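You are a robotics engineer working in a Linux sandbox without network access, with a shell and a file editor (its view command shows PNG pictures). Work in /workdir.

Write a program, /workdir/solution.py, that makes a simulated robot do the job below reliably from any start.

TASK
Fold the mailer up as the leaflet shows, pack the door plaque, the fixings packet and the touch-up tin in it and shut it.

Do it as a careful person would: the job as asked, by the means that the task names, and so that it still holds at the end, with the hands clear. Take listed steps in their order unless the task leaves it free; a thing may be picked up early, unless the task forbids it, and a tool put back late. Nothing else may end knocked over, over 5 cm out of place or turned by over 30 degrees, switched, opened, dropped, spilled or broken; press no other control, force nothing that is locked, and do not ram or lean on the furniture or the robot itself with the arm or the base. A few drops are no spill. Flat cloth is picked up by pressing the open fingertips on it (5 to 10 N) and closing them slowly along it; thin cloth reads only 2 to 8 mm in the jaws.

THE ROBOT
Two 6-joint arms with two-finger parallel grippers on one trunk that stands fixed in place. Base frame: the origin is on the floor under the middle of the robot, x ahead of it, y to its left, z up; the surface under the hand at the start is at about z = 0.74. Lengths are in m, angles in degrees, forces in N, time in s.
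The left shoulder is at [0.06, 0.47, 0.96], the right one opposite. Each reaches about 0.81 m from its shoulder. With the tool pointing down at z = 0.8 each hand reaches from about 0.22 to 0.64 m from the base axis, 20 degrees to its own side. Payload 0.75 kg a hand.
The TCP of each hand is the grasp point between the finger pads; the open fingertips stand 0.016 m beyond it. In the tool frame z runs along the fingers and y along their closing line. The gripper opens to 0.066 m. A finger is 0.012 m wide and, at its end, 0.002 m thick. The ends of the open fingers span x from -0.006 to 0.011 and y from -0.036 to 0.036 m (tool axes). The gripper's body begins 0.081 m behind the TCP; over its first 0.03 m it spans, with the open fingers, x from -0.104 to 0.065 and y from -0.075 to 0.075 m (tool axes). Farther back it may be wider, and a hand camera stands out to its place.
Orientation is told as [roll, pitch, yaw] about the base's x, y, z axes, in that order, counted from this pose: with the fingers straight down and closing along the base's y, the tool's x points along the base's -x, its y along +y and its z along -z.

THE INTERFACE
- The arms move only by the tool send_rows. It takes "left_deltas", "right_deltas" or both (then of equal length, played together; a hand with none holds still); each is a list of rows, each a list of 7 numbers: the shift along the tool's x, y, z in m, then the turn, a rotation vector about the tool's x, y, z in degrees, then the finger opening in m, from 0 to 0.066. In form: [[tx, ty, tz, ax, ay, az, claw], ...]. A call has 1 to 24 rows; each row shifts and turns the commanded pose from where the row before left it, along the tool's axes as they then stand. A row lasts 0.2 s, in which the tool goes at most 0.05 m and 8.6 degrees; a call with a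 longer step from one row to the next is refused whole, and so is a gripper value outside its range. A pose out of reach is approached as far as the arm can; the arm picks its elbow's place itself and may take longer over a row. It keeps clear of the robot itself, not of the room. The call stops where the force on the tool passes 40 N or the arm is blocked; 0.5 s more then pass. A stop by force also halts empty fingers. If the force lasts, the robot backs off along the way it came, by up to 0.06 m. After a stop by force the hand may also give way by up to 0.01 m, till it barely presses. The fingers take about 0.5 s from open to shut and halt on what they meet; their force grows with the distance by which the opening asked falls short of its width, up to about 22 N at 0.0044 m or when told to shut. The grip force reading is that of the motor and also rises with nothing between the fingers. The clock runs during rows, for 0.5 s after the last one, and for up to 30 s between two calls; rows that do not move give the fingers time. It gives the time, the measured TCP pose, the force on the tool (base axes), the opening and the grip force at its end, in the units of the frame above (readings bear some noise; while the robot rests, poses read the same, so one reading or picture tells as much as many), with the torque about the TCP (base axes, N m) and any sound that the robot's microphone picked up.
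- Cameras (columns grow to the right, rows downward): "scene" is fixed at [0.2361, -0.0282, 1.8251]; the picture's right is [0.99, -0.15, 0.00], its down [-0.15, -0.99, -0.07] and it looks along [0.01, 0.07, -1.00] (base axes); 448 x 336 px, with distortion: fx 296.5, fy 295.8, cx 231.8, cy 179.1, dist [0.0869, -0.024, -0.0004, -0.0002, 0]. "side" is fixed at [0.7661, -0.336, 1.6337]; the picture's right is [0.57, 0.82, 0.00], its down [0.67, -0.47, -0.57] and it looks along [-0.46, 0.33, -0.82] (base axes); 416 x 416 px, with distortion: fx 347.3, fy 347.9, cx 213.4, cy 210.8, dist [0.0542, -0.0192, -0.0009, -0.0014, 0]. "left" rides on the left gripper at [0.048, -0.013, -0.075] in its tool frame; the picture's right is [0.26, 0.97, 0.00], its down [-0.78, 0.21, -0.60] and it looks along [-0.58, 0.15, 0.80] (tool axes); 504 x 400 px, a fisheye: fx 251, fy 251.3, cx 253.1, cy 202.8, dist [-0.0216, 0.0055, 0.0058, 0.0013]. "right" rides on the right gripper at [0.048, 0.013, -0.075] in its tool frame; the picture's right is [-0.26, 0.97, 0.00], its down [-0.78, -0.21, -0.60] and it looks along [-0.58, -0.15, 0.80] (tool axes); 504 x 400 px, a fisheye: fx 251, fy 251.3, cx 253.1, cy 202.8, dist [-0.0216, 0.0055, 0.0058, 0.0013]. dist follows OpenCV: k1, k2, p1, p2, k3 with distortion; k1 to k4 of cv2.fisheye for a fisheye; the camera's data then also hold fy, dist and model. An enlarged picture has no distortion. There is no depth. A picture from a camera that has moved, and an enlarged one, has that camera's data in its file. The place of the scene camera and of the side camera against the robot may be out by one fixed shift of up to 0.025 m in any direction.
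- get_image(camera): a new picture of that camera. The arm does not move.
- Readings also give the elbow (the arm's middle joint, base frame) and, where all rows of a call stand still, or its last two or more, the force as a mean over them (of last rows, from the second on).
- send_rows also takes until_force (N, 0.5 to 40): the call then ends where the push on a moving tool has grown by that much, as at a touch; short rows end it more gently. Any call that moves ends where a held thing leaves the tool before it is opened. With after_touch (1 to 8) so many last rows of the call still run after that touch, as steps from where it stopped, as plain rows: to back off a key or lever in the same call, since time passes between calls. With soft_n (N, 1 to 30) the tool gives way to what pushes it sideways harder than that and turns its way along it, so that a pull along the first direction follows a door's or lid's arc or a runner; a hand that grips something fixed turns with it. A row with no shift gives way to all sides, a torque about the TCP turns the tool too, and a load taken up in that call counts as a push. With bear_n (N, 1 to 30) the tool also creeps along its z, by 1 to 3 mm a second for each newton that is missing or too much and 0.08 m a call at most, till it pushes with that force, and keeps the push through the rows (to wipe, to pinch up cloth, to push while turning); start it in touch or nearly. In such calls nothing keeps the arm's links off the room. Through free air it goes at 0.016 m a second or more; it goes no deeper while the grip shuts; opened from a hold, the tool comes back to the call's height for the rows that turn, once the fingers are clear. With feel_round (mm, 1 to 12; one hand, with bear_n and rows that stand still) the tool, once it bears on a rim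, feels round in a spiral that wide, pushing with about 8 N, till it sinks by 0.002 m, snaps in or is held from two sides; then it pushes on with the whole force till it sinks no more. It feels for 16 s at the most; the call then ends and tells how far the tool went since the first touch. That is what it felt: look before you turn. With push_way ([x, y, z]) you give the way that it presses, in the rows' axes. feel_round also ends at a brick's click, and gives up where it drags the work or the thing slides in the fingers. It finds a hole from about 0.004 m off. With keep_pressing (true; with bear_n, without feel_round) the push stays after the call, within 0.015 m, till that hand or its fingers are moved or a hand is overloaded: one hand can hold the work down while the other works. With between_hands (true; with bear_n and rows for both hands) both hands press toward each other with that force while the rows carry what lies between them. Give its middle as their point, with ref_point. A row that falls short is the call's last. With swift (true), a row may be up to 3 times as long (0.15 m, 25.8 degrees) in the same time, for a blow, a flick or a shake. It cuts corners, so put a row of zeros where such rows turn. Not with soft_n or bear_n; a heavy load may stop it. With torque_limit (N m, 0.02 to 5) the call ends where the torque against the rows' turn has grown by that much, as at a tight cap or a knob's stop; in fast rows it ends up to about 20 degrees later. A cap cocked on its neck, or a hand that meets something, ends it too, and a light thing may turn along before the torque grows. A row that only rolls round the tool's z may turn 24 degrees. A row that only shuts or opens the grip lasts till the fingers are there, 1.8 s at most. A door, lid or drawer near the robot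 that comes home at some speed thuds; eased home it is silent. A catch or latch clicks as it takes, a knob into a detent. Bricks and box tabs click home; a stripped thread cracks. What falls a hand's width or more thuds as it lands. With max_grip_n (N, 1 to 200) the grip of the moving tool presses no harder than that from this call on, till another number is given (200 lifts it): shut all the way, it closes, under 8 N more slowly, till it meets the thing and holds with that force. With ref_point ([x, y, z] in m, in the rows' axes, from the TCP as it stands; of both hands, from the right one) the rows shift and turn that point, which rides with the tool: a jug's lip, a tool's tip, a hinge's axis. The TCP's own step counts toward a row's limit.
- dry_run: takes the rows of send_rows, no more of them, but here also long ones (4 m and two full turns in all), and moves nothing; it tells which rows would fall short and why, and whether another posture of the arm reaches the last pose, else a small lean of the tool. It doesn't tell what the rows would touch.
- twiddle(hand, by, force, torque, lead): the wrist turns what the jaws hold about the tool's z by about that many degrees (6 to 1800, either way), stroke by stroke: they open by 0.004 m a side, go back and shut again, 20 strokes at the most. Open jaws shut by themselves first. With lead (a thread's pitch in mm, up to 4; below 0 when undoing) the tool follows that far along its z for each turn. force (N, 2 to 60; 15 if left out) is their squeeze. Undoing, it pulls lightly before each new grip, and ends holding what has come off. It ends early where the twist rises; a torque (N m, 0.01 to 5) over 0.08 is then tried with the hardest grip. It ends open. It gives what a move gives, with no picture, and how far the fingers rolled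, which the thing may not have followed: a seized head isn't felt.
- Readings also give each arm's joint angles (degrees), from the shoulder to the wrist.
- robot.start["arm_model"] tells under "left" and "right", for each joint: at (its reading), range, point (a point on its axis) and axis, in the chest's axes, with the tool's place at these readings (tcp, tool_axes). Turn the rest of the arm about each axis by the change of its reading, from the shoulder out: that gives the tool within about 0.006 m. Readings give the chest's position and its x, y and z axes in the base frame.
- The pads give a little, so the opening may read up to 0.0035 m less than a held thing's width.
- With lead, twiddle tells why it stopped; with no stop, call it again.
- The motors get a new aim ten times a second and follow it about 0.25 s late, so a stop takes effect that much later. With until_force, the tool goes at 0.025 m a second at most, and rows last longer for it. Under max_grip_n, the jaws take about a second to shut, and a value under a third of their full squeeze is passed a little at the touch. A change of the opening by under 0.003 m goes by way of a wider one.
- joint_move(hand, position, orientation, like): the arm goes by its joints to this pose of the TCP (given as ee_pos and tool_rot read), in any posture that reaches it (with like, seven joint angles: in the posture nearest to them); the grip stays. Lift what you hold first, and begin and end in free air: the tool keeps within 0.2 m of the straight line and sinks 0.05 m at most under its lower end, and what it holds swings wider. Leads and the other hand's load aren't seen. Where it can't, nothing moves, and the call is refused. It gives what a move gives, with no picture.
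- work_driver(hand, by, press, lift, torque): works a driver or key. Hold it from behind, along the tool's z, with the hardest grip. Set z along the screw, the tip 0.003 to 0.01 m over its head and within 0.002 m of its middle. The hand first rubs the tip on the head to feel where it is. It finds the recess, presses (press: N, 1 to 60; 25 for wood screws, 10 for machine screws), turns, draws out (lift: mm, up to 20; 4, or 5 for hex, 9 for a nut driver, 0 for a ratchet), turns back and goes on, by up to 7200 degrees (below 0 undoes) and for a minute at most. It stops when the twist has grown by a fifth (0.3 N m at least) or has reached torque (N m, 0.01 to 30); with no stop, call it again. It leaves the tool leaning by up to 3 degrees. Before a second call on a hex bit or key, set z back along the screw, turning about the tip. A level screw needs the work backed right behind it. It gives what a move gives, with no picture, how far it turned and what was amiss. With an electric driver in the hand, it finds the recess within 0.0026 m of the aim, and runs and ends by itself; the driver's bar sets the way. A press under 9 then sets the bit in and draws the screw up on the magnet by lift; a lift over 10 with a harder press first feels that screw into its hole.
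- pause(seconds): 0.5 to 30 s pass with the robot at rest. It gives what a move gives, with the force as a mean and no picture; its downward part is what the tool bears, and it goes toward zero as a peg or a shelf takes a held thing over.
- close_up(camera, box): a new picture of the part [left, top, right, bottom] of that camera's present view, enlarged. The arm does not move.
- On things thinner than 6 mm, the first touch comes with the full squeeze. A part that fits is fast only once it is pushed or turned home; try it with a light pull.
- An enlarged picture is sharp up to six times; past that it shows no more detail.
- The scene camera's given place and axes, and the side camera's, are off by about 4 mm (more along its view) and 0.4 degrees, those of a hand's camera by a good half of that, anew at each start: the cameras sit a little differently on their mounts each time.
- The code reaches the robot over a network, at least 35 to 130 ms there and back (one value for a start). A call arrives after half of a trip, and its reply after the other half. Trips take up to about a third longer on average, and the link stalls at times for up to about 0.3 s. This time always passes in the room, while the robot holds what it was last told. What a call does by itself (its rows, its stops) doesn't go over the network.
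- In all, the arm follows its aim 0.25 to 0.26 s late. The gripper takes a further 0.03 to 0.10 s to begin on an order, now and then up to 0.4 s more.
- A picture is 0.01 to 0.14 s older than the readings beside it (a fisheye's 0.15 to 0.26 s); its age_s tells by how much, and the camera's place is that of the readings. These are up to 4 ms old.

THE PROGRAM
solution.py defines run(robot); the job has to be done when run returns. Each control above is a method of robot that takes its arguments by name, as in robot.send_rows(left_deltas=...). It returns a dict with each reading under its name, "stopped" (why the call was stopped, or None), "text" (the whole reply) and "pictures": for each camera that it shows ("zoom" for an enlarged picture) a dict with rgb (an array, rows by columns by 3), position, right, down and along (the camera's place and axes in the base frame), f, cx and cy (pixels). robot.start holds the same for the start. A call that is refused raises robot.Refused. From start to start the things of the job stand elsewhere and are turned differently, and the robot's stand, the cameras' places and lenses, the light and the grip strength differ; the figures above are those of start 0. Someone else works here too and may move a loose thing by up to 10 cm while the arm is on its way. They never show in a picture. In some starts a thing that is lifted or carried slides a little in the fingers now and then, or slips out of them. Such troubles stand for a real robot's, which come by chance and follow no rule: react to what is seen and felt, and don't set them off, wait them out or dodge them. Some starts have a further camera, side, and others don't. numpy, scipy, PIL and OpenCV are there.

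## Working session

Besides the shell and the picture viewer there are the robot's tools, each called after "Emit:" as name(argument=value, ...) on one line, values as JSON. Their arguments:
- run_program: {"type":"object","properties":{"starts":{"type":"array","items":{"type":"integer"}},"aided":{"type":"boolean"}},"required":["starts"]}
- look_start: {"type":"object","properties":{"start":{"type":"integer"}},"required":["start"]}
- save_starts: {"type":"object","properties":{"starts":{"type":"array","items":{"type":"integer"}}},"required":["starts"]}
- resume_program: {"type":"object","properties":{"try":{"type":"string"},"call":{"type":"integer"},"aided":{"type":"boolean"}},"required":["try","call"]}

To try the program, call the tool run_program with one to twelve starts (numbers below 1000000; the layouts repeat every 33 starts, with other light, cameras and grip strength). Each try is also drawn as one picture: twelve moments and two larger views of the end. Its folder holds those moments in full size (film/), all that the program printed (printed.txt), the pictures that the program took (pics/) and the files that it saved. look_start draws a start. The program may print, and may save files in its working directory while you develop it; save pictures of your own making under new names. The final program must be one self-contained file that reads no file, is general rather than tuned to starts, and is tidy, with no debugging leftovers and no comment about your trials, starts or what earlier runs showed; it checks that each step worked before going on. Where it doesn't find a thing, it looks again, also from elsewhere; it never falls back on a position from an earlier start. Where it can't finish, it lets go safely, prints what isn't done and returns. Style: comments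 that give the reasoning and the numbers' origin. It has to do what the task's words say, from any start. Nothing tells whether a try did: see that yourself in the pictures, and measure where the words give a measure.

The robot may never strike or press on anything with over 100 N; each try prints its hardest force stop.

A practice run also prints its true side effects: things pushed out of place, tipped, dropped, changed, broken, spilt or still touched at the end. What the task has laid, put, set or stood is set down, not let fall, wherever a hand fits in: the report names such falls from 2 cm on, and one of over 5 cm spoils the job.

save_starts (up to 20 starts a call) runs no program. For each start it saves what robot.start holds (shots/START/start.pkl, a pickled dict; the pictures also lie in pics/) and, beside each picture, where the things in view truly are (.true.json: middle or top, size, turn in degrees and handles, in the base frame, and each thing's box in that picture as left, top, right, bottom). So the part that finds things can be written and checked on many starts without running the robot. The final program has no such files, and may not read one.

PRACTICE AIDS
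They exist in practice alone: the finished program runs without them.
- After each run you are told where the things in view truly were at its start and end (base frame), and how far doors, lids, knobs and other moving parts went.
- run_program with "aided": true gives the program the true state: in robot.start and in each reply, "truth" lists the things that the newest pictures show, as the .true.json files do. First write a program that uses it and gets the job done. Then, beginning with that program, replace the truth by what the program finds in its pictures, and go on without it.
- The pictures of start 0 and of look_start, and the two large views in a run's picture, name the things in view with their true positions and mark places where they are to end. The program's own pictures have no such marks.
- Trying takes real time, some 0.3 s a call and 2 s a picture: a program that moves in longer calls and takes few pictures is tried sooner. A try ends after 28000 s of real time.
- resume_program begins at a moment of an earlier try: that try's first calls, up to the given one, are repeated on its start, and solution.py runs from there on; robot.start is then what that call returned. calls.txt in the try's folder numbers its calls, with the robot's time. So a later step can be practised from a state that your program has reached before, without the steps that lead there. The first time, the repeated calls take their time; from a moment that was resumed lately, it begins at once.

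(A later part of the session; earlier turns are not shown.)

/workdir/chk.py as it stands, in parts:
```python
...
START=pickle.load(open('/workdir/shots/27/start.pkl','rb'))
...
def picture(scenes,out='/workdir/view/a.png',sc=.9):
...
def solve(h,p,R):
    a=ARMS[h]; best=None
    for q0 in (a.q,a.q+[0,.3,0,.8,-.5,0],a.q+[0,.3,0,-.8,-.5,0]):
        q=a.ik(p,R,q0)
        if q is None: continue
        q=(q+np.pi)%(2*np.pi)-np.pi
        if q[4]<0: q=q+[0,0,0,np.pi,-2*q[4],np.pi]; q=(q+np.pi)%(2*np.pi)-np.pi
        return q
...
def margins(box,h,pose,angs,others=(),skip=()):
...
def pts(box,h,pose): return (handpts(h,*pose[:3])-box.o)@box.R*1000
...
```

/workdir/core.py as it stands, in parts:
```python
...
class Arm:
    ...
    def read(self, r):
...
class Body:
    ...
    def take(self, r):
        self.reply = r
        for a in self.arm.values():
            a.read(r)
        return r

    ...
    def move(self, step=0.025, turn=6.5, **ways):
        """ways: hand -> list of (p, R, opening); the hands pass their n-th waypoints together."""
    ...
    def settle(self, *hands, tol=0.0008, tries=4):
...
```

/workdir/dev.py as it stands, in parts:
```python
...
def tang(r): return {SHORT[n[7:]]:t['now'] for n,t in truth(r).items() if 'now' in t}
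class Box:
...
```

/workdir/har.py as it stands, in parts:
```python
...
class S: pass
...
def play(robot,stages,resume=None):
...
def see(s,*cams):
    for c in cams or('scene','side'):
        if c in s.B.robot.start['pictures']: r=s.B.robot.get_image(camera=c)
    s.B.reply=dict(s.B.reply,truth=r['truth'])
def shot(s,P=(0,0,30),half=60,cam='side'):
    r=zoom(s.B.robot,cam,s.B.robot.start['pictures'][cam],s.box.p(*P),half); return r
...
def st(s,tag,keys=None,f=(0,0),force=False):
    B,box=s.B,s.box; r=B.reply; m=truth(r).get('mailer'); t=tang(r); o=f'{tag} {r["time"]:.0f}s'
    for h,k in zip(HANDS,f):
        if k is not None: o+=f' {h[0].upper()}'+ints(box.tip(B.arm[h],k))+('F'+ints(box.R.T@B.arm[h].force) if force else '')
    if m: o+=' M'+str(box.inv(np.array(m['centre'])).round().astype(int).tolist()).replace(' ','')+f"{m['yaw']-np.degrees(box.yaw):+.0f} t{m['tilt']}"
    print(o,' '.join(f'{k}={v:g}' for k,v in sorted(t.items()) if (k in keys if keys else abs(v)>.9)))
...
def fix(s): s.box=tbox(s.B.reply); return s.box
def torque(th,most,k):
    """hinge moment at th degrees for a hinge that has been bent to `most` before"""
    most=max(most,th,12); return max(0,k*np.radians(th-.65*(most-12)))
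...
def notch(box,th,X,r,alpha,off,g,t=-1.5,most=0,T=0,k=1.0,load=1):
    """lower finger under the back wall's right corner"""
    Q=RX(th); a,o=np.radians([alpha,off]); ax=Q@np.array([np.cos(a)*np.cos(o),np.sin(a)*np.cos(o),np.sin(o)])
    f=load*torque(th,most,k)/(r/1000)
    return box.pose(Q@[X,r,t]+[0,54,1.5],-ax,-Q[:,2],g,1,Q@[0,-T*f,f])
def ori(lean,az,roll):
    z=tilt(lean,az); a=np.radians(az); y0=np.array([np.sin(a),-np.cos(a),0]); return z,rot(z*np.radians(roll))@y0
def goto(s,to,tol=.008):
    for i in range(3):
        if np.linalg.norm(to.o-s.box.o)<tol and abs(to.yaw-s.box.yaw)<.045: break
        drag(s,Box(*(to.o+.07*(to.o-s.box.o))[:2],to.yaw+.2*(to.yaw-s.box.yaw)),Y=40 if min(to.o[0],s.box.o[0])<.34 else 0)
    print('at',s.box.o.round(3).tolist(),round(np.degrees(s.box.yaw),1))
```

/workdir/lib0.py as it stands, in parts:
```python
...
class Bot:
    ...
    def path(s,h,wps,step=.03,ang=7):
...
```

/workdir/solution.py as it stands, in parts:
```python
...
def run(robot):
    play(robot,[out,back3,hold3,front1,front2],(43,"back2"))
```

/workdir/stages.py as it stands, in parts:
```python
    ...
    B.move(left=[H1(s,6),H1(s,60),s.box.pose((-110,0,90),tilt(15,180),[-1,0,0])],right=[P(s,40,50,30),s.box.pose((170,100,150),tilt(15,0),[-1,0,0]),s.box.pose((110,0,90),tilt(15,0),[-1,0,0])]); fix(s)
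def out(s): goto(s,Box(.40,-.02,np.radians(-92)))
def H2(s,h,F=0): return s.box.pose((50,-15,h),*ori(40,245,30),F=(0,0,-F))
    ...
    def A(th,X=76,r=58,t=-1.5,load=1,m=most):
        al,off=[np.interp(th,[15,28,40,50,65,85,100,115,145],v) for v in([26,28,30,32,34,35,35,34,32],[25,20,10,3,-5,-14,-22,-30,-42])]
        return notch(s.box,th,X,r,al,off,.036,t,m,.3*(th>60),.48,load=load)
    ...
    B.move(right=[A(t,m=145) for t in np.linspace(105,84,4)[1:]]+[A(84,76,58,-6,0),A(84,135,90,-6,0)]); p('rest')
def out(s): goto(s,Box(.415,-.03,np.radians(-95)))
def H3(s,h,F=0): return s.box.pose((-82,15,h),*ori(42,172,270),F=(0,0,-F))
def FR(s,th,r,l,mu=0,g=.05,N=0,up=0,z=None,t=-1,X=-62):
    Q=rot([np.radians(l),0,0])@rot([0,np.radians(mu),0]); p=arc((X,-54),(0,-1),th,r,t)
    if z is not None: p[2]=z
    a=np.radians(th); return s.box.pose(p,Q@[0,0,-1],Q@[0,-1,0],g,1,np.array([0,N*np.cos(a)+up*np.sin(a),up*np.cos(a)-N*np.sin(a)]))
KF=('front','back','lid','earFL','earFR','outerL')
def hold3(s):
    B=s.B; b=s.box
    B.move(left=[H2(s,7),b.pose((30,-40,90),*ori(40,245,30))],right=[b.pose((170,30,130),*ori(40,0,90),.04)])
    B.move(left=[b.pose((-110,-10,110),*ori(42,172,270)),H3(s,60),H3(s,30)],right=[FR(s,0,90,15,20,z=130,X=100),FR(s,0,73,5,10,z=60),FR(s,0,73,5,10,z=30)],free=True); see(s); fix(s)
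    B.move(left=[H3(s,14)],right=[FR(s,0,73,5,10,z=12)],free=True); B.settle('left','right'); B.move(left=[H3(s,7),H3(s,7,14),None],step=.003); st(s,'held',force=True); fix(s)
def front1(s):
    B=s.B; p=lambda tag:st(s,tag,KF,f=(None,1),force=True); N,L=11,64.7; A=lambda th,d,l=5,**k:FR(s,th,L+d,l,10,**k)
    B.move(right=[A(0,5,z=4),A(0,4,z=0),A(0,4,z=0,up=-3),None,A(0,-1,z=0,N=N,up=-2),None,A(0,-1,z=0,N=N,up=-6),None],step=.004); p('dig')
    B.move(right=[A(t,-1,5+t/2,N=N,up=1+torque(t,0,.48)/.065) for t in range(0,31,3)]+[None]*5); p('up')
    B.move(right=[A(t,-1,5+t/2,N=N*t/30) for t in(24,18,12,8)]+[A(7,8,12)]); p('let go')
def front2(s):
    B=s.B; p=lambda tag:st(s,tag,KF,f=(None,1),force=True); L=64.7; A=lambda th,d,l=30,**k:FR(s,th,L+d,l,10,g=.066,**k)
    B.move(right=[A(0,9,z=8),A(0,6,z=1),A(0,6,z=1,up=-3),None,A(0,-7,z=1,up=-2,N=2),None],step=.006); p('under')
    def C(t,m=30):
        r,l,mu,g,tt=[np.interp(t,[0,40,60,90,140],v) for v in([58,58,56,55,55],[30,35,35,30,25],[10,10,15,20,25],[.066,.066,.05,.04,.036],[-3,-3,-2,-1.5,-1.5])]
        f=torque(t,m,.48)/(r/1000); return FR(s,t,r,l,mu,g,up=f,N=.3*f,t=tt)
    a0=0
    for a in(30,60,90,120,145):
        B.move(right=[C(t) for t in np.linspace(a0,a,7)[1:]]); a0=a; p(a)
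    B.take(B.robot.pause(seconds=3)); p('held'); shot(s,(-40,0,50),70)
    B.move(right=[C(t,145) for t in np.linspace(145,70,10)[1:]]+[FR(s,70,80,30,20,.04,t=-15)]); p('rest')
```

Emit:
resume_program(try="043_start27", call=24, aided=true)

```text
start 27: the program crashed; ended at 51 s after 0 calls; force stops 0; side effects: none; picture: runs/045_start27/film.png
truly, at the start (base frame, m): mailer middle [0.324, -0.002, 0.741], turned -87.0 degrees; door plaque middle [0.3, 0.336, 0.748], turned 127.0 degrees; mailer inside top [0.328, -0.002, 0.743], turned -87.0 degrees; fixings packet middle [0.381, -0.291, 0.748], turned 132.0 degrees; touch-up tin middle [0.486, -0.314, 0.748], turned -162.0 degrees; mailer left back ear middle [0.403, 0.116, 0.741], turned to 0.0 degrees (shut 90.0, open 0.0); mailer left lid wing middle [0.49, 0.112, 0.741], turned to 0.0 degrees (shut 90.0, open 0.0); mailer left outer wall middle [0.317, 0.124, 0.741], turned to -0.0 degrees (shut 90.0, open 0.0); mailer left wall top middle [0.316, 0.16, 0.741], turned to 0.0 degrees (shut 90.0, open 0.0); mailer back wall middle [0.41, 0.002, 0.741], turned to -0.0 degrees (shut 90.0, open 0.0); mailer left inner wall middle [0.314, 0.195, 0.741], turned to 0.0 degrees (shut 90.0, open 0.0); mailer lid middle [0.495, 0.006, 0.741], turned to -0.0 degrees (shut 90.0, open 0.0); mailer left front ear middle [0.233, 0.107, 0.741], turned to -0.0 degrees (shut 90.0, open 0.0); mailer tuck flap middle [0.576, 0.011, 0.741], turned to -0.0 degrees (shut 90.0, open 0.0); mailer front wall middle [0.238, -0.006, 0.741], turned to 0.0 degrees (shut 90.0, open 0.0); mailer right back ear middle [0.414, -0.111, 0.741], turned to 0.0 degrees (shut 90.0, open 0.0)
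truly, at the end (base frame, m): mailer middle [0.304, -0.026, 0.742], turned -111.0 degrees; door plaque middle [0.3, 0.336, 0.748], turned 127.0 degrees; mailer inside top [0.308, -0.027, 0.743], turned -111.0 degrees; fixings packet middle [0.381, -0.291, 0.748], turned 132.0 degrees; touch-up tin middle [0.486, -0.314, 0.748], turned -162.0 degrees; mailer right outer wall middle [0.259, -0.143, 0.742], turned to 0.0 degrees (shut 90.0, open 0.0); mailer left outer wall middle [0.349, 0.092, 0.742], turned to 0.0 degrees (shut 90.0, open 0.0); mailer right wall top middle [0.246, -0.177, 0.742], turned to 0.1 degrees (shut 90.0, open 0.0); mailer left wall top middle [0.362, 0.125, 0.742], turned to 0.6 degrees (shut 90.0, open 0.0); mailer right back ear middle [0.34, -0.161, 0.754], turned to 0.1 degrees (shut 90.0, open 0.0); mailer left back ear middle [0.422, 0.051, 0.754], turned to 0.1 degrees (shut 90.0, open 0.0); mailer left inner wall middle [0.375, 0.158, 0.742], turned to -0.1 degrees (shut 90.0, open 0.0); mailer right inner wall middle [0.233, -0.209, 0.742], turned to -0.0 degrees (shut 90.0, open 0.0); mailer left front ear middle [0.265, 0.111, 0.742], turned to 0.1 degrees (shut 90.0, open 0.0); mailer right front ear middle [0.184, -0.101, 0.742], turned to 0.0 degrees (shut 90.0, open 0.0); mailer right lid wing middle [0.412, -0.181, 0.796], turned to 1.4 degrees (shut 90.0, open 0.0)
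truly, parts that move: mailer left back ear turns from 90 (shut) to 0 (open) degrees: 0 at the start, 0 to 0.1 on the way, 0.1 at the end; mailer left lid wing turns from 90 (shut) to 0 (open) degrees: 0 at the start, 0 to 0 on the way, 0 at the end; mailer left outer wall turns from 90 (shut) to 0 (open) degrees: -0 at the start, -0 to -0 on the way, 0 at the end; mailer left wall top turns from 90 (shut) to 0 (open) degrees: 0 at the start, 0 to 0.6 on the way, 0.6 at the end; mailer back wall turns from 90 (shut) to 0 (open) degrees: -0 at the start, -0 to 54.4 on the way, 23 at the end; mailer left inner wall turns from 90 (shut) to 0 (open) degrees: 0 at the start, -0.1 to 0 on the way, -0.1 at the end; mailer lid turns from 90 (shut) to 0 (open) degrees: -0 at the start, -0 to 22 on the way, 10.5 at the end; mailer left front ear turns from 90 (shut) to 0 (open) degrees: -0 at the start, -0 to 0.1 on the way, 0.1 at the end
Traceback (most recent call last):
  File "solution.py", line 1, in <module>
    from stages import *
ModuleNotFoundError: No module named 'stages'
```

```bash
cd /workdir; cat > tools/sol.sh <<'E'
#!/bin/bash
# usage: sol.sh "a,b,c" [run ck]
R=""; [ -n "$2" ] && R=",($2,\"$3\")"
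printf 'import sys; sys.path.insert(0,"/workdir")\nfrom stages import *\ndef run(robot): play(robot,[%s]%s)\n' "$1" "$R" > /workdir/solution.py
cd /workdir && python3 -c "import solution"
E
chmod +x tools/sol.sh; tools/sol.sh out,back3,hold3,front1,front2 43 back2; cat solution.py
```

```text
import sys; sys.path.insert(0,"/workdir")
from stages import *
def run(robot): play(robot,[out,back3,hold3,front1,front2],(43,"back2"))
```

Emit:
resume_program(try="043_start27", call=24, aided=true)

```text
start 27: the program ran to its end; ended at 141 s after 47 calls; force stops 0; side effects: mailer left side is still touched; mailer left back ear is still touched; picture: runs/046_start27/film.png
truly, at the start (base frame, m): mailer middle [0.324, -0.002, 0.741], turned -87.0 degrees; door plaque middle [0.3, 0.336, 0.748], turned 127.0 degrees; mailer inside top [0.328, -0.002, 0.743], turned -87.0 degrees; fixings packet middle [0.381, -0.291, 0.748], turned 132.0 degrees; touch-up tin middle [0.486, -0.314, 0.748], turned -162.0 degrees; mailer left back ear middle [0.403, 0.116, 0.741], turned to 0.0 degrees (shut 90.0, open 0.0); mailer left lid wing middle [0.49, 0.112, 0.741], turned to 0.0 degrees (shut 90.0, open 0.0); mailer left outer wall middle [0.317, 0.124, 0.741], turned to -0.0 degrees (shut 90.0, open 0.0); mailer left wall top middle [0.316, 0.16, 0.741], turned to 0.0 degrees (shut 90.0, open 0.0); mailer back wall middle [0.41, 0.002, 0.741], turned to -0.0 degrees (shut 90.0, open 0.0); mailer left inner wall middle [0.314, 0.195, 0.741], turned to 0.0 degrees (shut 90.0, open 0.0); mailer lid middle [0.495, 0.006, 0.741], turned to -0.0 degrees (shut 90.0, open 0.0); mailer left front ear middle [0.233, 0.107, 0.741], turned to -0.0 degrees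 (shut 90.0, open 0.0); mailer tuck flap middle [0.576, 0.011, 0.741], turned to -0.0 degrees (shut 90.0, open 0.0); mailer front wall middle [0.238, -0.006, 0.741], turned to 0.0 degrees (shut 90.0, open 0.0); mailer right back ear middle [0.414, -0.111, 0.741], turned to 0.0 degrees (shut 90.0, open 0.0)
truly, at the end (base frame, m): mailer middle [0.396, -0.042, 0.742], turned -88.0 degrees; door plaque middle [0.3, 0.336, 0.748], turned 127.0 degrees; mailer inside top [0.4, -0.042, 0.744], turned -88.0 degrees; fixings packet middle [0.391, -0.314, 0.748], turned 116.0 degrees; touch-up tin middle [0.486, -0.314, 0.748], turned -162.0 degrees; mailer left back ear middle [0.47, 0.074, 0.763], turned to -4.9 degrees (shut 90.0, open 0.0); mailer left outer wall middle [0.393, 0.084, 0.741], turned to 0.5 degrees (shut 90.0, open 0.0); mailer left wall top middle [0.392, 0.12, 0.742], turned to 0.8 degrees (shut 90.0, open 0.0); mailer left inner wall middle [0.391, 0.155, 0.742], turned to 0.6 degrees (shut 90.0, open 0.0); mailer left lid wing middle [0.534, 0.068, 0.82], turned to -1.4 degrees (shut 90.0, open 0.0); mailer back wall middle [0.473, -0.04, 0.766], turned to 46.9 degrees (shut 90.0, open 0.0); mailer front wall middle [0.31, -0.045, 0.743], turned to 0.7 degrees (shut 90.0, open 0.0); mailer left front ear middle [0.308, 0.069, 0.742], turned to 0.3 degrees (shut 90.0, open 0.0); mailer lid middle [0.536, -0.038, 0.822], turned to -9.0 degrees (shut 90.0, open 0.0); mailer right front ear middle [0.315, -0.158, 0.744], turned to 0.6 degrees (shut 90.0, open 0.0); mailer tuck flap middle [0.601, -0.035, 0.871], turned to -0.5 degrees (shut 90.0, open 0.0)
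truly, parts that move: mailer left back ear turns from 90 (shut) to 0 (open) degrees: 0 at the start, -13.7 to 0.1 on the way, -4.9 at the end; mailer left lid wing turns from 90 (shut) to 0 (open) degrees: 0 at the start, -2.4 to 0 on the way, -1.4 at the end; mailer left outer wall turns from 90 (shut) to 0 (open) degrees: -0 at the start, -0.7 to 0.5 on the way, 0.5 at the end; mailer left wall top turns from 90 (shut) to 0 (open) degrees: 0 at the start, 0 to 0.8 on the way, 0.8 at the end; mailer back wall turns from 90 (shut) to 0 (open) degrees: -0 at the start, -0 to 129.8 on the way, 46.9 at the end; mailer left inner wall turns from 90 (shut) to 0 (open) degrees: 0 at the start, -0.1 to 0.6 on the way, 0.6 at the end; mailer lid turns from 90 (shut) to 0 (open) degrees: -0 at the start, -22.4 to 9.5 on the way, -9 at the end; mailer left front ear turns from 90 (shut) to 0 (open) degrees: -0 at the start, -0 to 0.3 on the way, 0.3 at the end
9,35,3]F[11,-18,18] M[1,-7,2]-2 t0 back=21.3 wingR=1.3
at [0.419, -0.031, 0.74] -93.6
== out call 29
held 75s R[112,128,20] M[0,0,1]-0 t0 back=21.2 earBR=0.1 front=0.2 lid=9.5 wingR=1.3
in 77s R[77,114,14] M[0,0,1]-0 t0 back=22.9 earBR=0.1 front=0.2 lid=9.3 wingR=2.6
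45 79s R[75,96,41] M[0,0,1]-0 t0 back=44.8 earBR=1.4 front=0.2 lid=3.3 wingR=-2.2
0.0367
85 81s R[76,62,59] M[0,0,1]-0 t0 back=82.8 earBR=1.4 front=0.2 lid=-10.8 wingR=-10.9
0.0373
115 83s R[75,27,51] M[0,0,1]-0 t0 back=119.7 earBR=1.4 front=0.1 lid=-5.1 wingR=-5.7
0.0367
130 84s R[75,21,48] M[0,0,1]-0 t0 back=126.2 earBR=1 front=0.1 lid=-15.4 wingR=-5.7
0.0375
145 86s R[75,19,46] M[0,-1,1]-0 t0 back=129.3 earBR=0.5 front=0.1 lid=-21.5 wingR=5.4
0.0379
held 90s R[76,18,46] M[0,-1,1]-0 t0 back=129.8 earBR=0.5 front=0.1 lid=-22.4 wingR=5.8
105 92s R[75,38,57] M[0,-1,1]-0 t0 back=105.8 earBR=0.2 front=0.1 lid=-8.3 wingR=-0.2
rest 94s R[136,69,90] M[-1,-1,1]-0 t0 back=71 earBR=0.2 front=0.1 lid=-8 wingR=0.9
== back3 call 48
held 112s L[-83,17,6]F[6,12,23] R[-62,-102,14]F[-18,7,-7] M[17,-22,3]+6 t1 back=55.5 earBL=-13.7 lid=-9.4 wingL=-2.1
== hold3 call 59
dig 117s R[-64,-118,2]F[-5,-13,19] M[-7,-1,2]-4 t0 back=50.8 earFL=0.3 earFR=0.6 front=0 lid=-9.1 outerL=0.2
up 121s R[-55,-111,23]F[-13,-7,-8] M[-5,6,4]-1 t3 back=50.2 earFL=0.3 earFR=0.6 front=11.3 lid=-9.1 outerL=0.1
let go 123s R[-60,-125,10]F[-16,8,-6] M[-6,5,2]-1 t0 back=46.8 earFL=0.3 earFR=0.6 front=0.7 lid=-9.1 outerL=0.5
== front1 call 62
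   >> 124.6 ["right hand out of reach, approached as far as the arm can: row 4 (row 4: the arm would meet the robot's body; short by 0.022 m and 1.0 degrees)"]
under 125s R[-59,-122,11]F[-13,7,-7] M[-6,5,2]-1 t0 back=46.8 earFL=0.3 earFR=0.6 front=0.7 lid=-9.1 outerL=0.4
30 126s R[-65,-105,47]F[-13,4,-8] M[-6,5,2]-1 t0 back=46.8 earFL=0.3 earFR=0.6 front=0.7 lid=-9.1 outerL=0.4
60 128s R[-63,-79,67]F[-15,6,-7] M[-6,5,2]-1 t0 back=46.8 earFL=0.3 earFR=0.6 front=0.7 lid=-9.1 outerL=0.4
90 131s R[-60,-48,70]F[7,-4,4] M[-6,4,2]-1 t0 back=46.8 earFL=0.3 earFR=0.6 front=0.7 lid=-9 outerL=0.4
120 132s R[-56,-25,52]F[9,-7,4] M[-6,4,2]-1 t0 back=46.8 earFL=0.3 earFR=0.6 front=0.7 lid=-9 outerL=0.4
145 134s R[-55,-14,27]F[11,-8,6] M[-6,4,2]-1 t0 back=46.8 earFL=0.3 front=0.7 lid=-9 outerL=0.4
held 138s R[-56,-13,27]F[9,-7,5] M[-6,4,2]-1 t0 back=46.9 earFL=0.3 front=0.7 lid=-9 outerL=0.4
rest 141s R[-66,-101,85]F[-14,5,-6] M[-6,4,2]-1 t0 back=46.9 earFL=0.3 earFR=0.6 front=0.7 lid=-9 outerL=0.5
== front2 call 71
```

View /workdir/runs/046_start27/film.png

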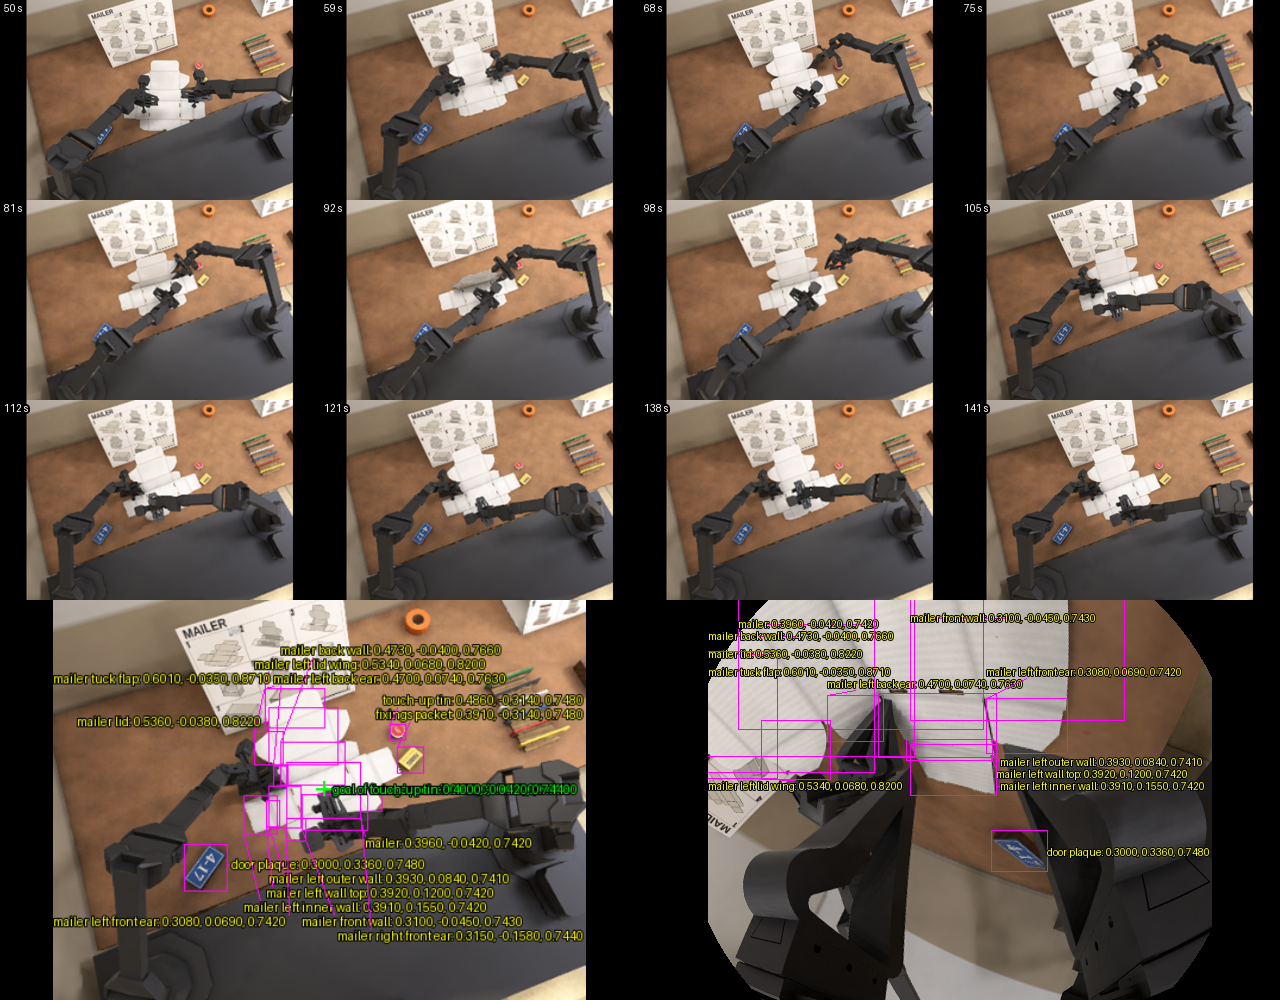

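```bash
cd /workdir; sed -n 46,64p runs/046_start27/calls.txt | cut -c1-200; ls runs/046_start27/pics
```

```text
46 89.9 s pause
47 91.7 s send_rows
48 93.7 s send_rows
49 98.2 s send_rows
50 103.8 s send_rows
51 104.7 s send_rows
52 104.8 s get_image
53 104.9 s get_image
54 105.7 s send_rows
55 106.7 s send_rows
56 107.7 s send_rows
57 108.6 s send_rows
58 109.6 s send_rows
59 112.0 s send_rows
60 117.1 s send_rows
61 121.3 s send_rows
62 123.2 s send_rows
63 124.6 s send_rows
64 126.4 s send_rows
046_scene.json
046_scene.png
047_side.json
047_side.png
072_scene.json
072_scene.png
073_side.json
073_side.png
094_zoom.json
094_zoom.png
```

```bash
cd /workdir; ls runs/046_start27/film; python3 - <<'E'
import cv2,numpy as np,glob
r='runs/046_start27/'
a=cv2.imread(r+'pics/073_side.png'); b=cv2.imread(r+'pics/094_zoom.png')
a=cv2.resize(a[110:320,60:290],None,fx=2.5,fy=2.5,interpolation=cv2.INTER_CUBIC); b=cv2.resize(b,(525,525))
fs=sorted(glob.glob(r+'film/*'))
ims=[cv2.resize(cv2.imread(f)[60:240,110:330],None,fx=1.65,fy=1.65,interpolation=cv2.INTER_CUBIC) for f in fs[6:9]]
low=np.hstack(ims); top=np.hstack([a,b]); W=max(low.shape[1],top.shape[1])
pad=lambda x:np.pad(x,((0,0),(0,W-x.shape[1]),(0,0)))
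cv2.imwrite('view/a.png',np.vstack([pad(top),pad(low)]))
E
```

```text
00_50s.png
01_59s.png
02_68s.png
03_75s.png
04_81s.png
05_92s.png
06_98s.png
07_105s.png
08_112s.png
09_121s.png
10_138s.png
11_141s.png
```

View /workdir/view/a.png

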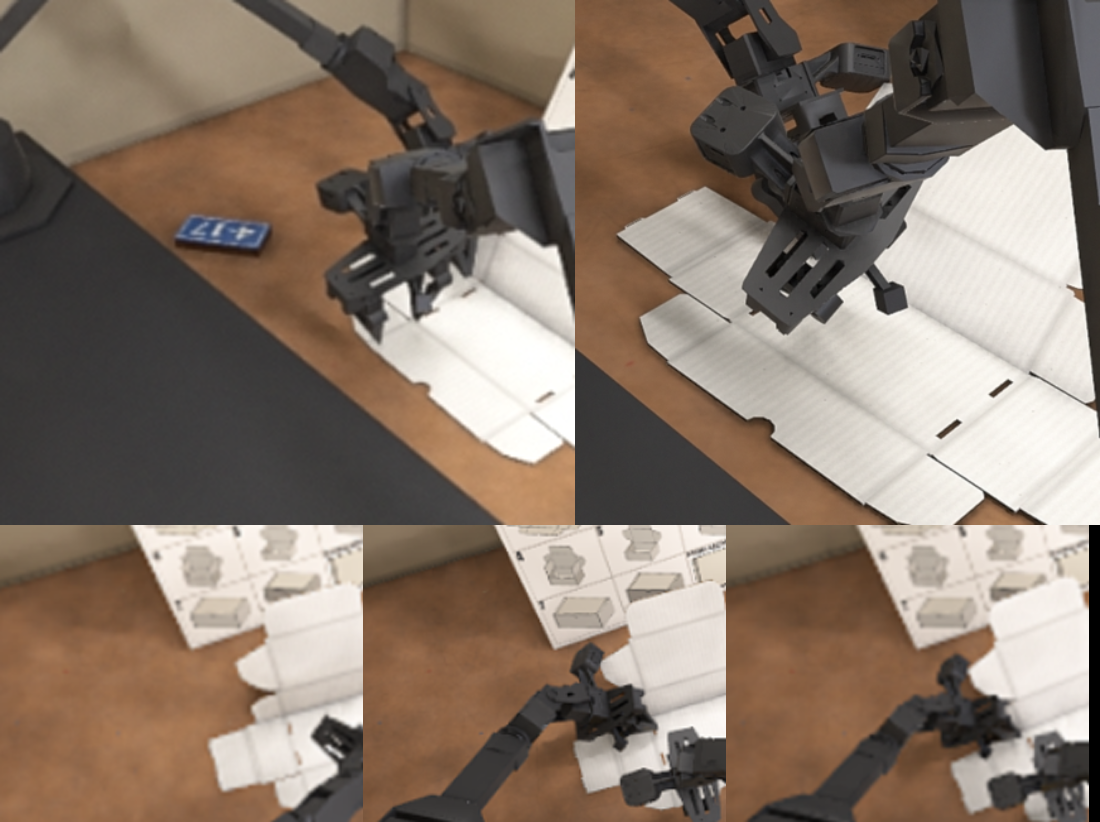

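```bash
cd /workdir; cat > dry.py <<'E'
"""dry run of stages: clearances along every move"""
import sys; sys.path.insert(0,'/workdir')
import chk, har, stages, inspect
from chk import *
def run(names,box,ang,start=None,thr=5,pic=None):
    s=har.S(); s.box=box; s.ang=dict(ang); s.skip=(); B=s.B=Body(type('R',(),dict(start=START,pause=lambda *a,**k:None,get_image=lambda *a,**k:None))())
    B.take=lambda r:r; B.settle=lambda *a,**k:True; s.dry=True
    for h,pose in (start(s) if start else {}).items():
        a=B.arm[h]; a.goal_q=a.q=solve(h,*pose[:2]); a.grip=pose[2]
    def send(plan,**o):
        worst={}; n=len(next(iter(plan.values())))
        for i in range(n):
            P={}; M={}
            for h in plan: B.arm[h].goal_q,B.arm[h].grip,B.arm[h].push=plan[h][i]; B.arm[h].q=plan[h][i][0]
            for h,a in B.arm.items():
                pose=(*a.goal,a.grip)
                if h in plan:
                    m,P[h]=margins(s.box,h,pose,[s.ang],skip=('floor',)+tuple(s.skip)); d=np.degrees(a.goal_q); m.pop('ftable')
                    m.update(shoulder=(66-d[1])*2,elbow=d[2]-35,wrist=min(abs(d[4])-8,120-d[4])*2,roll=172-abs(d[5]))
                    M.update({h[0].upper()+k:v for k,v in m.items()})
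                else: P[h]=pts(s.box,h,pose)
            M['hands']=cKDTree(P['left']).query(P['right'])[0].min()-8
            for k,v in M.items():
                if v<worst.get(k,(thr,))[0]: worst[k]=(v,i)
        f=[x for x in inspect.stack() if x.filename.endswith('stages.py')][0]
        if worst: print(f'{f.function}:{f.lineno} n={n}',' '.join(f'{k}={v:.0f}@{i}' for k,(v,i) in sorted(worst.items(),key=lambda kv:kv[1])))
        s.P=P; return True
    B.send=send
    for k in('st','see','shot','fix'): setattr(stages,k,lambda *a,**k:None)
    stages.angs=lambda s:s.ang
    sc=[]; stages.snap=lambda s:sc.append((s.P,dict(s.ang)))
    for n in names.split(','): getattr(stages,n)(s)
    if sc: picture(sc[:3],sc=.7)
    return s
E
cat >> har.py <<'E'
def ex(s,*skip,**ang):
    s.ang=dict(getattr(s,'ang',{}),**ang); s.skip=skip
def snap(s): pass
def angs(s): return dict(LAST,**tang(s.B.reply))
E
python3 - <<'E'
s=open('/workdir/stages.py').read()
s=s.replace("def H3(s,h,F=0): return s.box.pose((-82,15,h),*ori(42,172,270),F=(0,0,-F))","def H3(s,h,F=0): return s.box.pose((-84-.5*max(h-14,0),10,h),*ori(45,178,0),F=(0,0,-F))")
s=s.replace("b.pose((-110,-10,110),*ori(42,172,270))","b.pose((-110,-20,110),*ori(45,200,0))")
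s=s.replace("    B.move(right=[A(0,5,z=4)","    ex(s,'front'); B.move(right=[A(0,5,z=4)")
s=s.replace("        B.move(right=[C(t) for t","        ex(s,'front',front=a); B.move(right=[C(t) for t")
open('/workdir/stages.py','w').write(s)
E
cat > /tmp/d.py <<'E'
import sys; sys.path.insert(0,'/workdir')
from dry import *
run('hold3,front1,front2',Box(.419,-.031,np.radians(-93.6)),dict(back=71,lid=-8),lambda s:dict(left=stages.H2(s,6),right=har.notch(s.box,84,135,90,35,-14,.036)))
E
time python3 /tmp/d.py
```

```text
hold3:53 n=26 Lwrist=3@8
hold3:54 n=1 LwingL=4@0
hold3:54 n=9 LwingL=4@0
front2:62 n=11 Rstand=-11@2
front2:68 n=6 Rstand=3@2
front2:68 n=6 hands=3@5
real	0m11.368s
user	0m10.325s
sys	0m1.092s
```

```bash
cd /workdir; python3 - <<'E'
s=open('/workdir/stages.py').read()
s=s.replace("A=lambda th,d,l=30,**k:FR(s,th,L+d,l,10,g=.066,**k)","A=lambda th,d,l=20,**k:FR(s,th,L+d,l,10,g=.066,**k)")
s=s.replace("[30,35,35,30,25],[10,10","[20,33,35,30,25],[10,10").replace("[10,10,15,20,25]","[10,10,15,22,28]")
s=s.replace("A(0,9,z=8),A(0,6,z=1),A(0,6,z=1,up=-3),None,A(0,-7,z=1,up=-2,N=2)","A(0,8,12,z=8),A(0,5,15,z=1),A(0,5,15,z=1,up=-3),None,A(0,-6,z=1,up=-2,N=2)")
open('/workdir/stages.py','w').write(s)
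E
python3 /tmp/d.py; tools/sol.sh hold3,front1,front2 46 back3
```

```text
hold3:53 n=26 Lwrist=3@8
hold3:54 n=1 LwingL=4@0
hold3:54 n=9 LwingL=4@0
```

Emit:
resume_program(try="046_start27", call=48, aided=true)

```text
start 27: the program ran to its end; ended at 140 s after 23 calls; force stops 0; side effects: mailer is still touched; picture: runs/047_start27/film.png
truly, at the start (base frame, m): mailer middle [0.324, -0.002, 0.741], turned -87.0 degrees; door plaque middle [0.3, 0.336, 0.748], turned 127.0 degrees; mailer inside top [0.328, -0.002, 0.743], turned -87.0 degrees; fixings packet middle [0.381, -0.291, 0.748], turned 132.0 degrees; touch-up tin middle [0.486, -0.314, 0.748], turned -162.0 degrees; mailer left back ear middle [0.403, 0.116, 0.741], turned to 0.0 degrees (shut 90.0, open 0.0); mailer left lid wing middle [0.49, 0.112, 0.741], turned to 0.0 degrees (shut 90.0, open 0.0); mailer left outer wall middle [0.317, 0.124, 0.741], turned to -0.0 degrees (shut 90.0, open 0.0); mailer left wall top middle [0.316, 0.16, 0.741], turned to 0.0 degrees (shut 90.0, open 0.0); mailer back wall middle [0.41, 0.002, 0.741], turned to -0.0 degrees (shut 90.0, open 0.0); mailer left inner wall middle [0.314, 0.195, 0.741], turned to 0.0 degrees (shut 90.0, open 0.0); mailer lid middle [0.495, 0.006, 0.741], turned to -0.0 degrees (shut 90.0, open 0.0); mailer left front ear middle [0.233, 0.107, 0.741], turned to -0.0 degrees (shut 90.0, open 0.0); mailer tuck flap middle [0.576, 0.011, 0.741], turned to -0.0 degrees (shut 90.0, open 0.0); mailer front wall middle [0.238, -0.006, 0.741], turned to 0.0 degrees (shut 90.0, open 0.0); mailer right back ear middle [0.414, -0.111, 0.741], turned to 0.0 degrees (shut 90.0, open 0.0)
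truly, at the end (base frame, m): mailer middle [0.424, -0.028, 0.741], turned -93.0 degrees; door plaque middle [0.3, 0.336, 0.748], turned 127.0 degrees; mailer inside top [0.428, -0.029, 0.743], turned -93.0 degrees; fixings packet middle [0.39, -0.3, 0.748], turned 119.0 degrees; touch-up tin middle [0.486, -0.314, 0.748], turned -162.0 degrees; mailer left outer wall middle [0.43, 0.097, 0.742], turned to 0.1 degrees (shut 90.0, open 0.0); mailer left back ear middle [0.494, 0.082, 0.771], turned to 0.1 degrees (shut 90.0, open 0.0); mailer left wall top middle [0.432, 0.133, 0.742], turned to 0.6 degrees (shut 90.0, open 0.0); mailer left front ear middle [0.345, 0.09, 0.742], turned to 0.1 degrees (shut 90.0, open 0.0); mailer left inner wall middle [0.434, 0.168, 0.742], turned to -0.1 degrees (shut 90.0, open 0.0); mailer back wall middle [0.489, -0.032, 0.772], turned to 69.7 degrees (shut 90.0, open 0.0); mailer front wall middle [0.338, -0.024, 0.742], turned to 1.2 degrees (shut 90.0, open 0.0); mailer left lid wing middle [0.53, 0.072, 0.849], turned to 0.0 degrees (shut 90.0, open 0.0); mailer lid middle [0.524, -0.034, 0.849], turned to -6.9 degrees (shut 90.0, open 0.0); mailer right front ear middle [0.333, -0.138, 0.742], turned to 0.0 degrees (shut 90.0, open 0.0); mailer right back ear middle [0.482, -0.145, 0.771], turned to 0.2 degrees (shut 90.0, open 0.0)
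truly, parts that move: mailer left back ear turns from 90 (shut) to 0 (open) degrees: 0 at the start, 0 to 0.1 on the way, 0.1 at the end; mailer left lid wing turns from 90 (shut) to 0 (open) degrees: 0 at the start, 0 to 0 on the way, 0 at the end; mailer left outer wall turns from 90 (shut) to 0 (open) degrees: -0 at the start, -0 to 0.1 on the way, 0.1 at the end; mailer left wall top turns from 90 (shut) to 0 (open) degrees: 0 at the start, 0 to 0.7 on the way, 0.6 at the end; mailer back wall turns from 90 (shut) to 0 (open) degrees: -0 at the start, -0 to 130.5 on the way, 69.7 at the end; mailer left inner wall turns from 90 (shut) to 0 (open) degrees: 0 at the start, -0.1 to 0 on the way, -0.1 at the end; mailer lid turns from 90 (shut) to 0 (open) degrees: -0 at the start, -23.5 to 9.5 on the way, -6.9 at the end; mailer left front ear turns from 90 (shut) to 0 (open) degrees: -0 at the start, -0 to 0.1 on the way, 0.1 at the end
held 112s L[-83,10,7]F[6,11,21] R[-62,-104,10]F[-2,2,4] M[1,0,1]+0 t0 back=70.5 lid=-7
== hold3 call 59
dig 116s R[-63,-117,2]F[7,-17,15] M[-1,4,1]+1 t0 back=69.8 earFL=0.1 earFR=0.1 front=0.1 lid=-7 outerL=0.1
up 120s R[-52,-84,32]F[-18,7,-6] M[-1,6,1]+1 t0 back=69.7 earFL=0.1 earFR=0.1 front=0.9 lid=-7 outerL=0.1
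let go 122s R[-61,-125,10]F[-19,7,-6] M[-1,6,1]+1 t0 back=69.7 earFL=0.1 earFR=0.1 front=0.9 lid=-7 outerL=0.1
== front1 call 62
under 124s R[-63,-115,3]F[-15,1,-3] M[-1,6,1]+1 t0 back=69.7 earFL=0.1 earFR=0.1 front=0.4 lid=-7 outerL=0.1
30 126s R[-61,-99,35]F[-18,5,-7] M[-1,6,1]+1 t0 back=69.7 earFL=0.1 earFR=0.1 front=1.2 lid=-7 outerL=0.1
60 128s R[-59,-71,55]F[-18,5,-6] M[-1,6,1]+1 t0 back=69.7 earFL=0.1 earFR=0.1 front=1.2 lid=-7 outerL=0.1
90 130s R[-53,-41,58]F[-16,5,-7] M[-1,6,1]+1 t0 back=69.7 earFL=0.1 earFR=0.1 front=1.2 lid=-7 outerL=0.1
120 131s R[-51,-16,38]F[12,-7,4] M[-2,5,1]+1 t0 back=69.7 earFL=0.1 front=1.2 lid=-7 outerL=0.1
145 133s R[-48,-7,12]F[13,-8,5] M[-2,5,1]+1 t0 back=69.7 earFL=0.1 front=1.2 lid=-7 outerL=0.1
held 137s R[-50,-6,12]F[8,-4,5] M[-2,5,1]+1 t0 back=69.7 earFL=0.1 front=1.2 lid=-7 outerL=0.1
rest 140s R[-63,-96,74]F[-16,6,-6] M[-2,5,1]+1 t0 back=69.7 earFL=0.1 earFR=0 front=1.2 lid=-6.9 outerL=0.1
== front2 call 71
```

```bash
cd /workdir; python3 - <<'E'
s=open('/workdir/stages.py').read()
s=s[:s.index("def out(s): goto(s,Box(.40,")]+'''def out(s): goto(s,Box(.415,-.03,np.radians(-95)))
def H2(s,h,F=0): return s.box.pose((50,-15,h),*ori(40,245,30),F=(0,0,-F))
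def FK(s,th,X=76,r=58,t=-1.5,load=0,m=45,g=.036,off=None,k=.48):
    al,o=[np.interp(th,[15,28,40,50,65,85,100,115,145],v) for v in([26,28,30,32,34,35,35,34,32],[25,20,10,3,-5,-14,-22,-30,-42])]
    return notch(s.box,th,X,r,al,o if off is None else off,g,t,m,.3*(th>60),k,load=load)
def back3(s):
    B=s.B; p=lambda tag:st(s,tag,K,f=(None,1)); r0=angs(s)['back']; A=lambda *a,**k:FK(s,*a,**k)
    B.move(left=[H2(s,60),H2(s,30)],right=[A(r0,150,85,40),A(r0,125,80,-6)],free=True); see(s)
    B.move(left=[H2(s,14)],right=[A(r0,112,76,-9)],free=True); B.settle('left','right'); B.move(left=[H2(s,7),H2(s,7,14),None],step=.003); fix(s); p('held')
    B.move(right=[A(r0,76,57,-9),None],step=.008); p('in')
    B.move(right=[A(t,t=np.interp(t,[r0,50],[-9,-1.5]),load=1) for t in np.linspace(r0,115,18)[1:]]); p(115)
    B.move(right=[A(t,load=np.interp(t,[115,148],[1,1.45])) for t in np.linspace(115,148,9)[1:]]); p(148)
    B.take(B.robot.pause(seconds=3)); p('held')
    B.move(right=[A(t,m=148,load=1) for t in np.linspace(148,78,12)[1:]]); p(78)
def FR(s,th,r,l,mu=15,g=.066,N=0,up=0,z=None,t=-1.5,X=-25,h='left'):
    Q=rot([np.radians(l),0,0])@rot([0,SG[h]*np.radians(mu),0]); p=arc((X,-54),(0,-1),th,r,t)
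    if z is not None: p[2]=z
    a=np.radians(th); return s.box.pose(p,Q@[0,0,-1],Q@[0,-SG[h],0],g,SG[h],np.array([0,N*np.cos(a)+up*np.sin(a),up*np.cos(a)-N*np.sin(a)]))
KF=('front','back','lid','earFL','earFR','outerL')
def tilt1(s):
    B=s.B; p=lambda tag:st(s,tag,KF,f=(-1,1)); A=lambda *a,**k:FK(s,*a,**k)
    ex(s,'back','lid','earBR','wingR',back=75)
    B.move(right=[A(75,72,52,g=g,off=o) for g,o in((.036,-5),(.028,-3),(.02,-2),(.012,-2),(.004,-2))]+[(*A(75,72,52,g=.003,off=-2)[:2],0),None,None]); p('pinched'); print(B.arm['right'].opening)
    B.move(left=[H2(s,7),H2(s,70),FR(s,0,80,22,z=100)],right=[None]+[(*A(t,72,52,g=.003,off=-2)[:2],0) for t in(75,75)],free=True); p('off')
    B.move(left=[FR(s,0,75,20,z=40)],right=[(*A(53,72,52,g=.003,off=0)[:2],0)]); see(s); p('tilted'); shot(s,(0,-30,30),90)
    ex(s,'back','lid','earBR','wingR','front')
    B.move(left=[FR(s,0,72,18,z=8),FR(s,0,47,25,z=6),None],step=.012); p('under')
    B.move(right=[A(62,72,52,g=.003,off=-2),A(62,72,52,t=-12,g=.024,off=-2),None,A(62,140,95,t=-12,g=.024,off=-2)],step=.015); see(s); p('let go')
def H4(s,h,F=0): return s.box.pose((5+.3*max(h-25,0),-12,h),*ori(40,-5,0),F=(0,0,-F))
def front2(s):
    B=s.B; p=lambda tag:st(s,tag,KF,f=(-1,0),force=True); ex(s,'front',back=68)
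    B.move(right=[s.box.pose((175,60,120),*ori(45,10,60)),s.box.pose((110,-20,120),*ori(40,-5,0)),H4(s,70),H4(s,28)],free=True); see(s); p('above')
    B.move(right=[H4(s,7),H4(s,7,12),None],step=.006); p('held'); ex(s,'front',back=75,front=55)
    def C(t,r,l,g=.066,load=1): f=load*torque(t,0,.48)/.065; return FR(s,t,r,l,g=g,up=f,N=.3*f,t=-4*(t<50)-1.5)
    B.move(left=[C(t,48,l) for t,l in((15,26),(22,27),(30,28),(38,28),(46,28),(52,28),(58,27))]+[C(60,r,26) for r in(42,36,30)]); p('raised')
    B.move(left=[C(60,30,27,g) for g in(.056,.046,.036,.026,.016,.006)]+[(*C(60,30,27,.003)[:2],0),None,None]); p('pinched'); print(B.arm['left'].opening)
    B.move(right=[H4(s,7),H4(s,70),s.box.pose((150,-20,110),*ori(40,-5,0))]); p('off'); ex(s,'front',front=90)
    B.move(left=[G(s,t,min(8,t-60)) for t in(65,70,76,82,88,94)]+[None]); see(s); p('upright'); shot(s,(0,-30,30),90)
def G(s,th,down=8,X=-25,h='left',lead=4):
    p=FR(s,th,30,90-th-lead,g=.003,X=X,h=h); return (*p[:2],0,np.array([0,0,-down]))
'''
open('/workdir/stages.py','w').write(s)
E
cat > /tmp/d.py <<'E'
import sys; sys.path.insert(0,'/workdir')
from dry import *
run('tilt1,front2',Box(.419,-.031,np.radians(-93.6)),dict(back=75,lid=-12),lambda s:dict(left=stages.H2(s,6),right=stages.FK(s,78)))
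E
time python3 /tmp/d.py
```

```text
0.0662
tilt1:51 n=4 Rtable=-6@3
tilt1:54 n=10 Rtable=-4@0
front2:61 n=10 hands=1@6
front2:62 n=10 hands=4@2
0.0662
real	0m13.380s
user	0m10.596s
sys	0m1.075s
```

```bash
cd /workdir; python3 - <<'E'
s=open('/workdir/stages.py').read()
s=s.replace("off=None,k=.48):","off=None,k=.48,alpha=None):").replace("notch(s.box,th,X,r,al,o if","notch(s.box,th,X,r,alpha or al,o if")
s=s.replace("""f=(-1,1)); A=lambda *a,**k:FK(s,*a,**k)
    ex(s,'back'""","""f=(-1,1)); A=lambda *a,**k:FK(s,*a,alpha=45,**k)
    ex(s,'back'""")
open('/workdir/stages.py','w').write(s)
E
python3 /tmp/d.py; tools/sol.sh back3,tilt1,front2 46 out
```

```text
0.0662
front2:61 n=10 hands=1@6
front2:62 n=10 hands=4@2
0.0662
```

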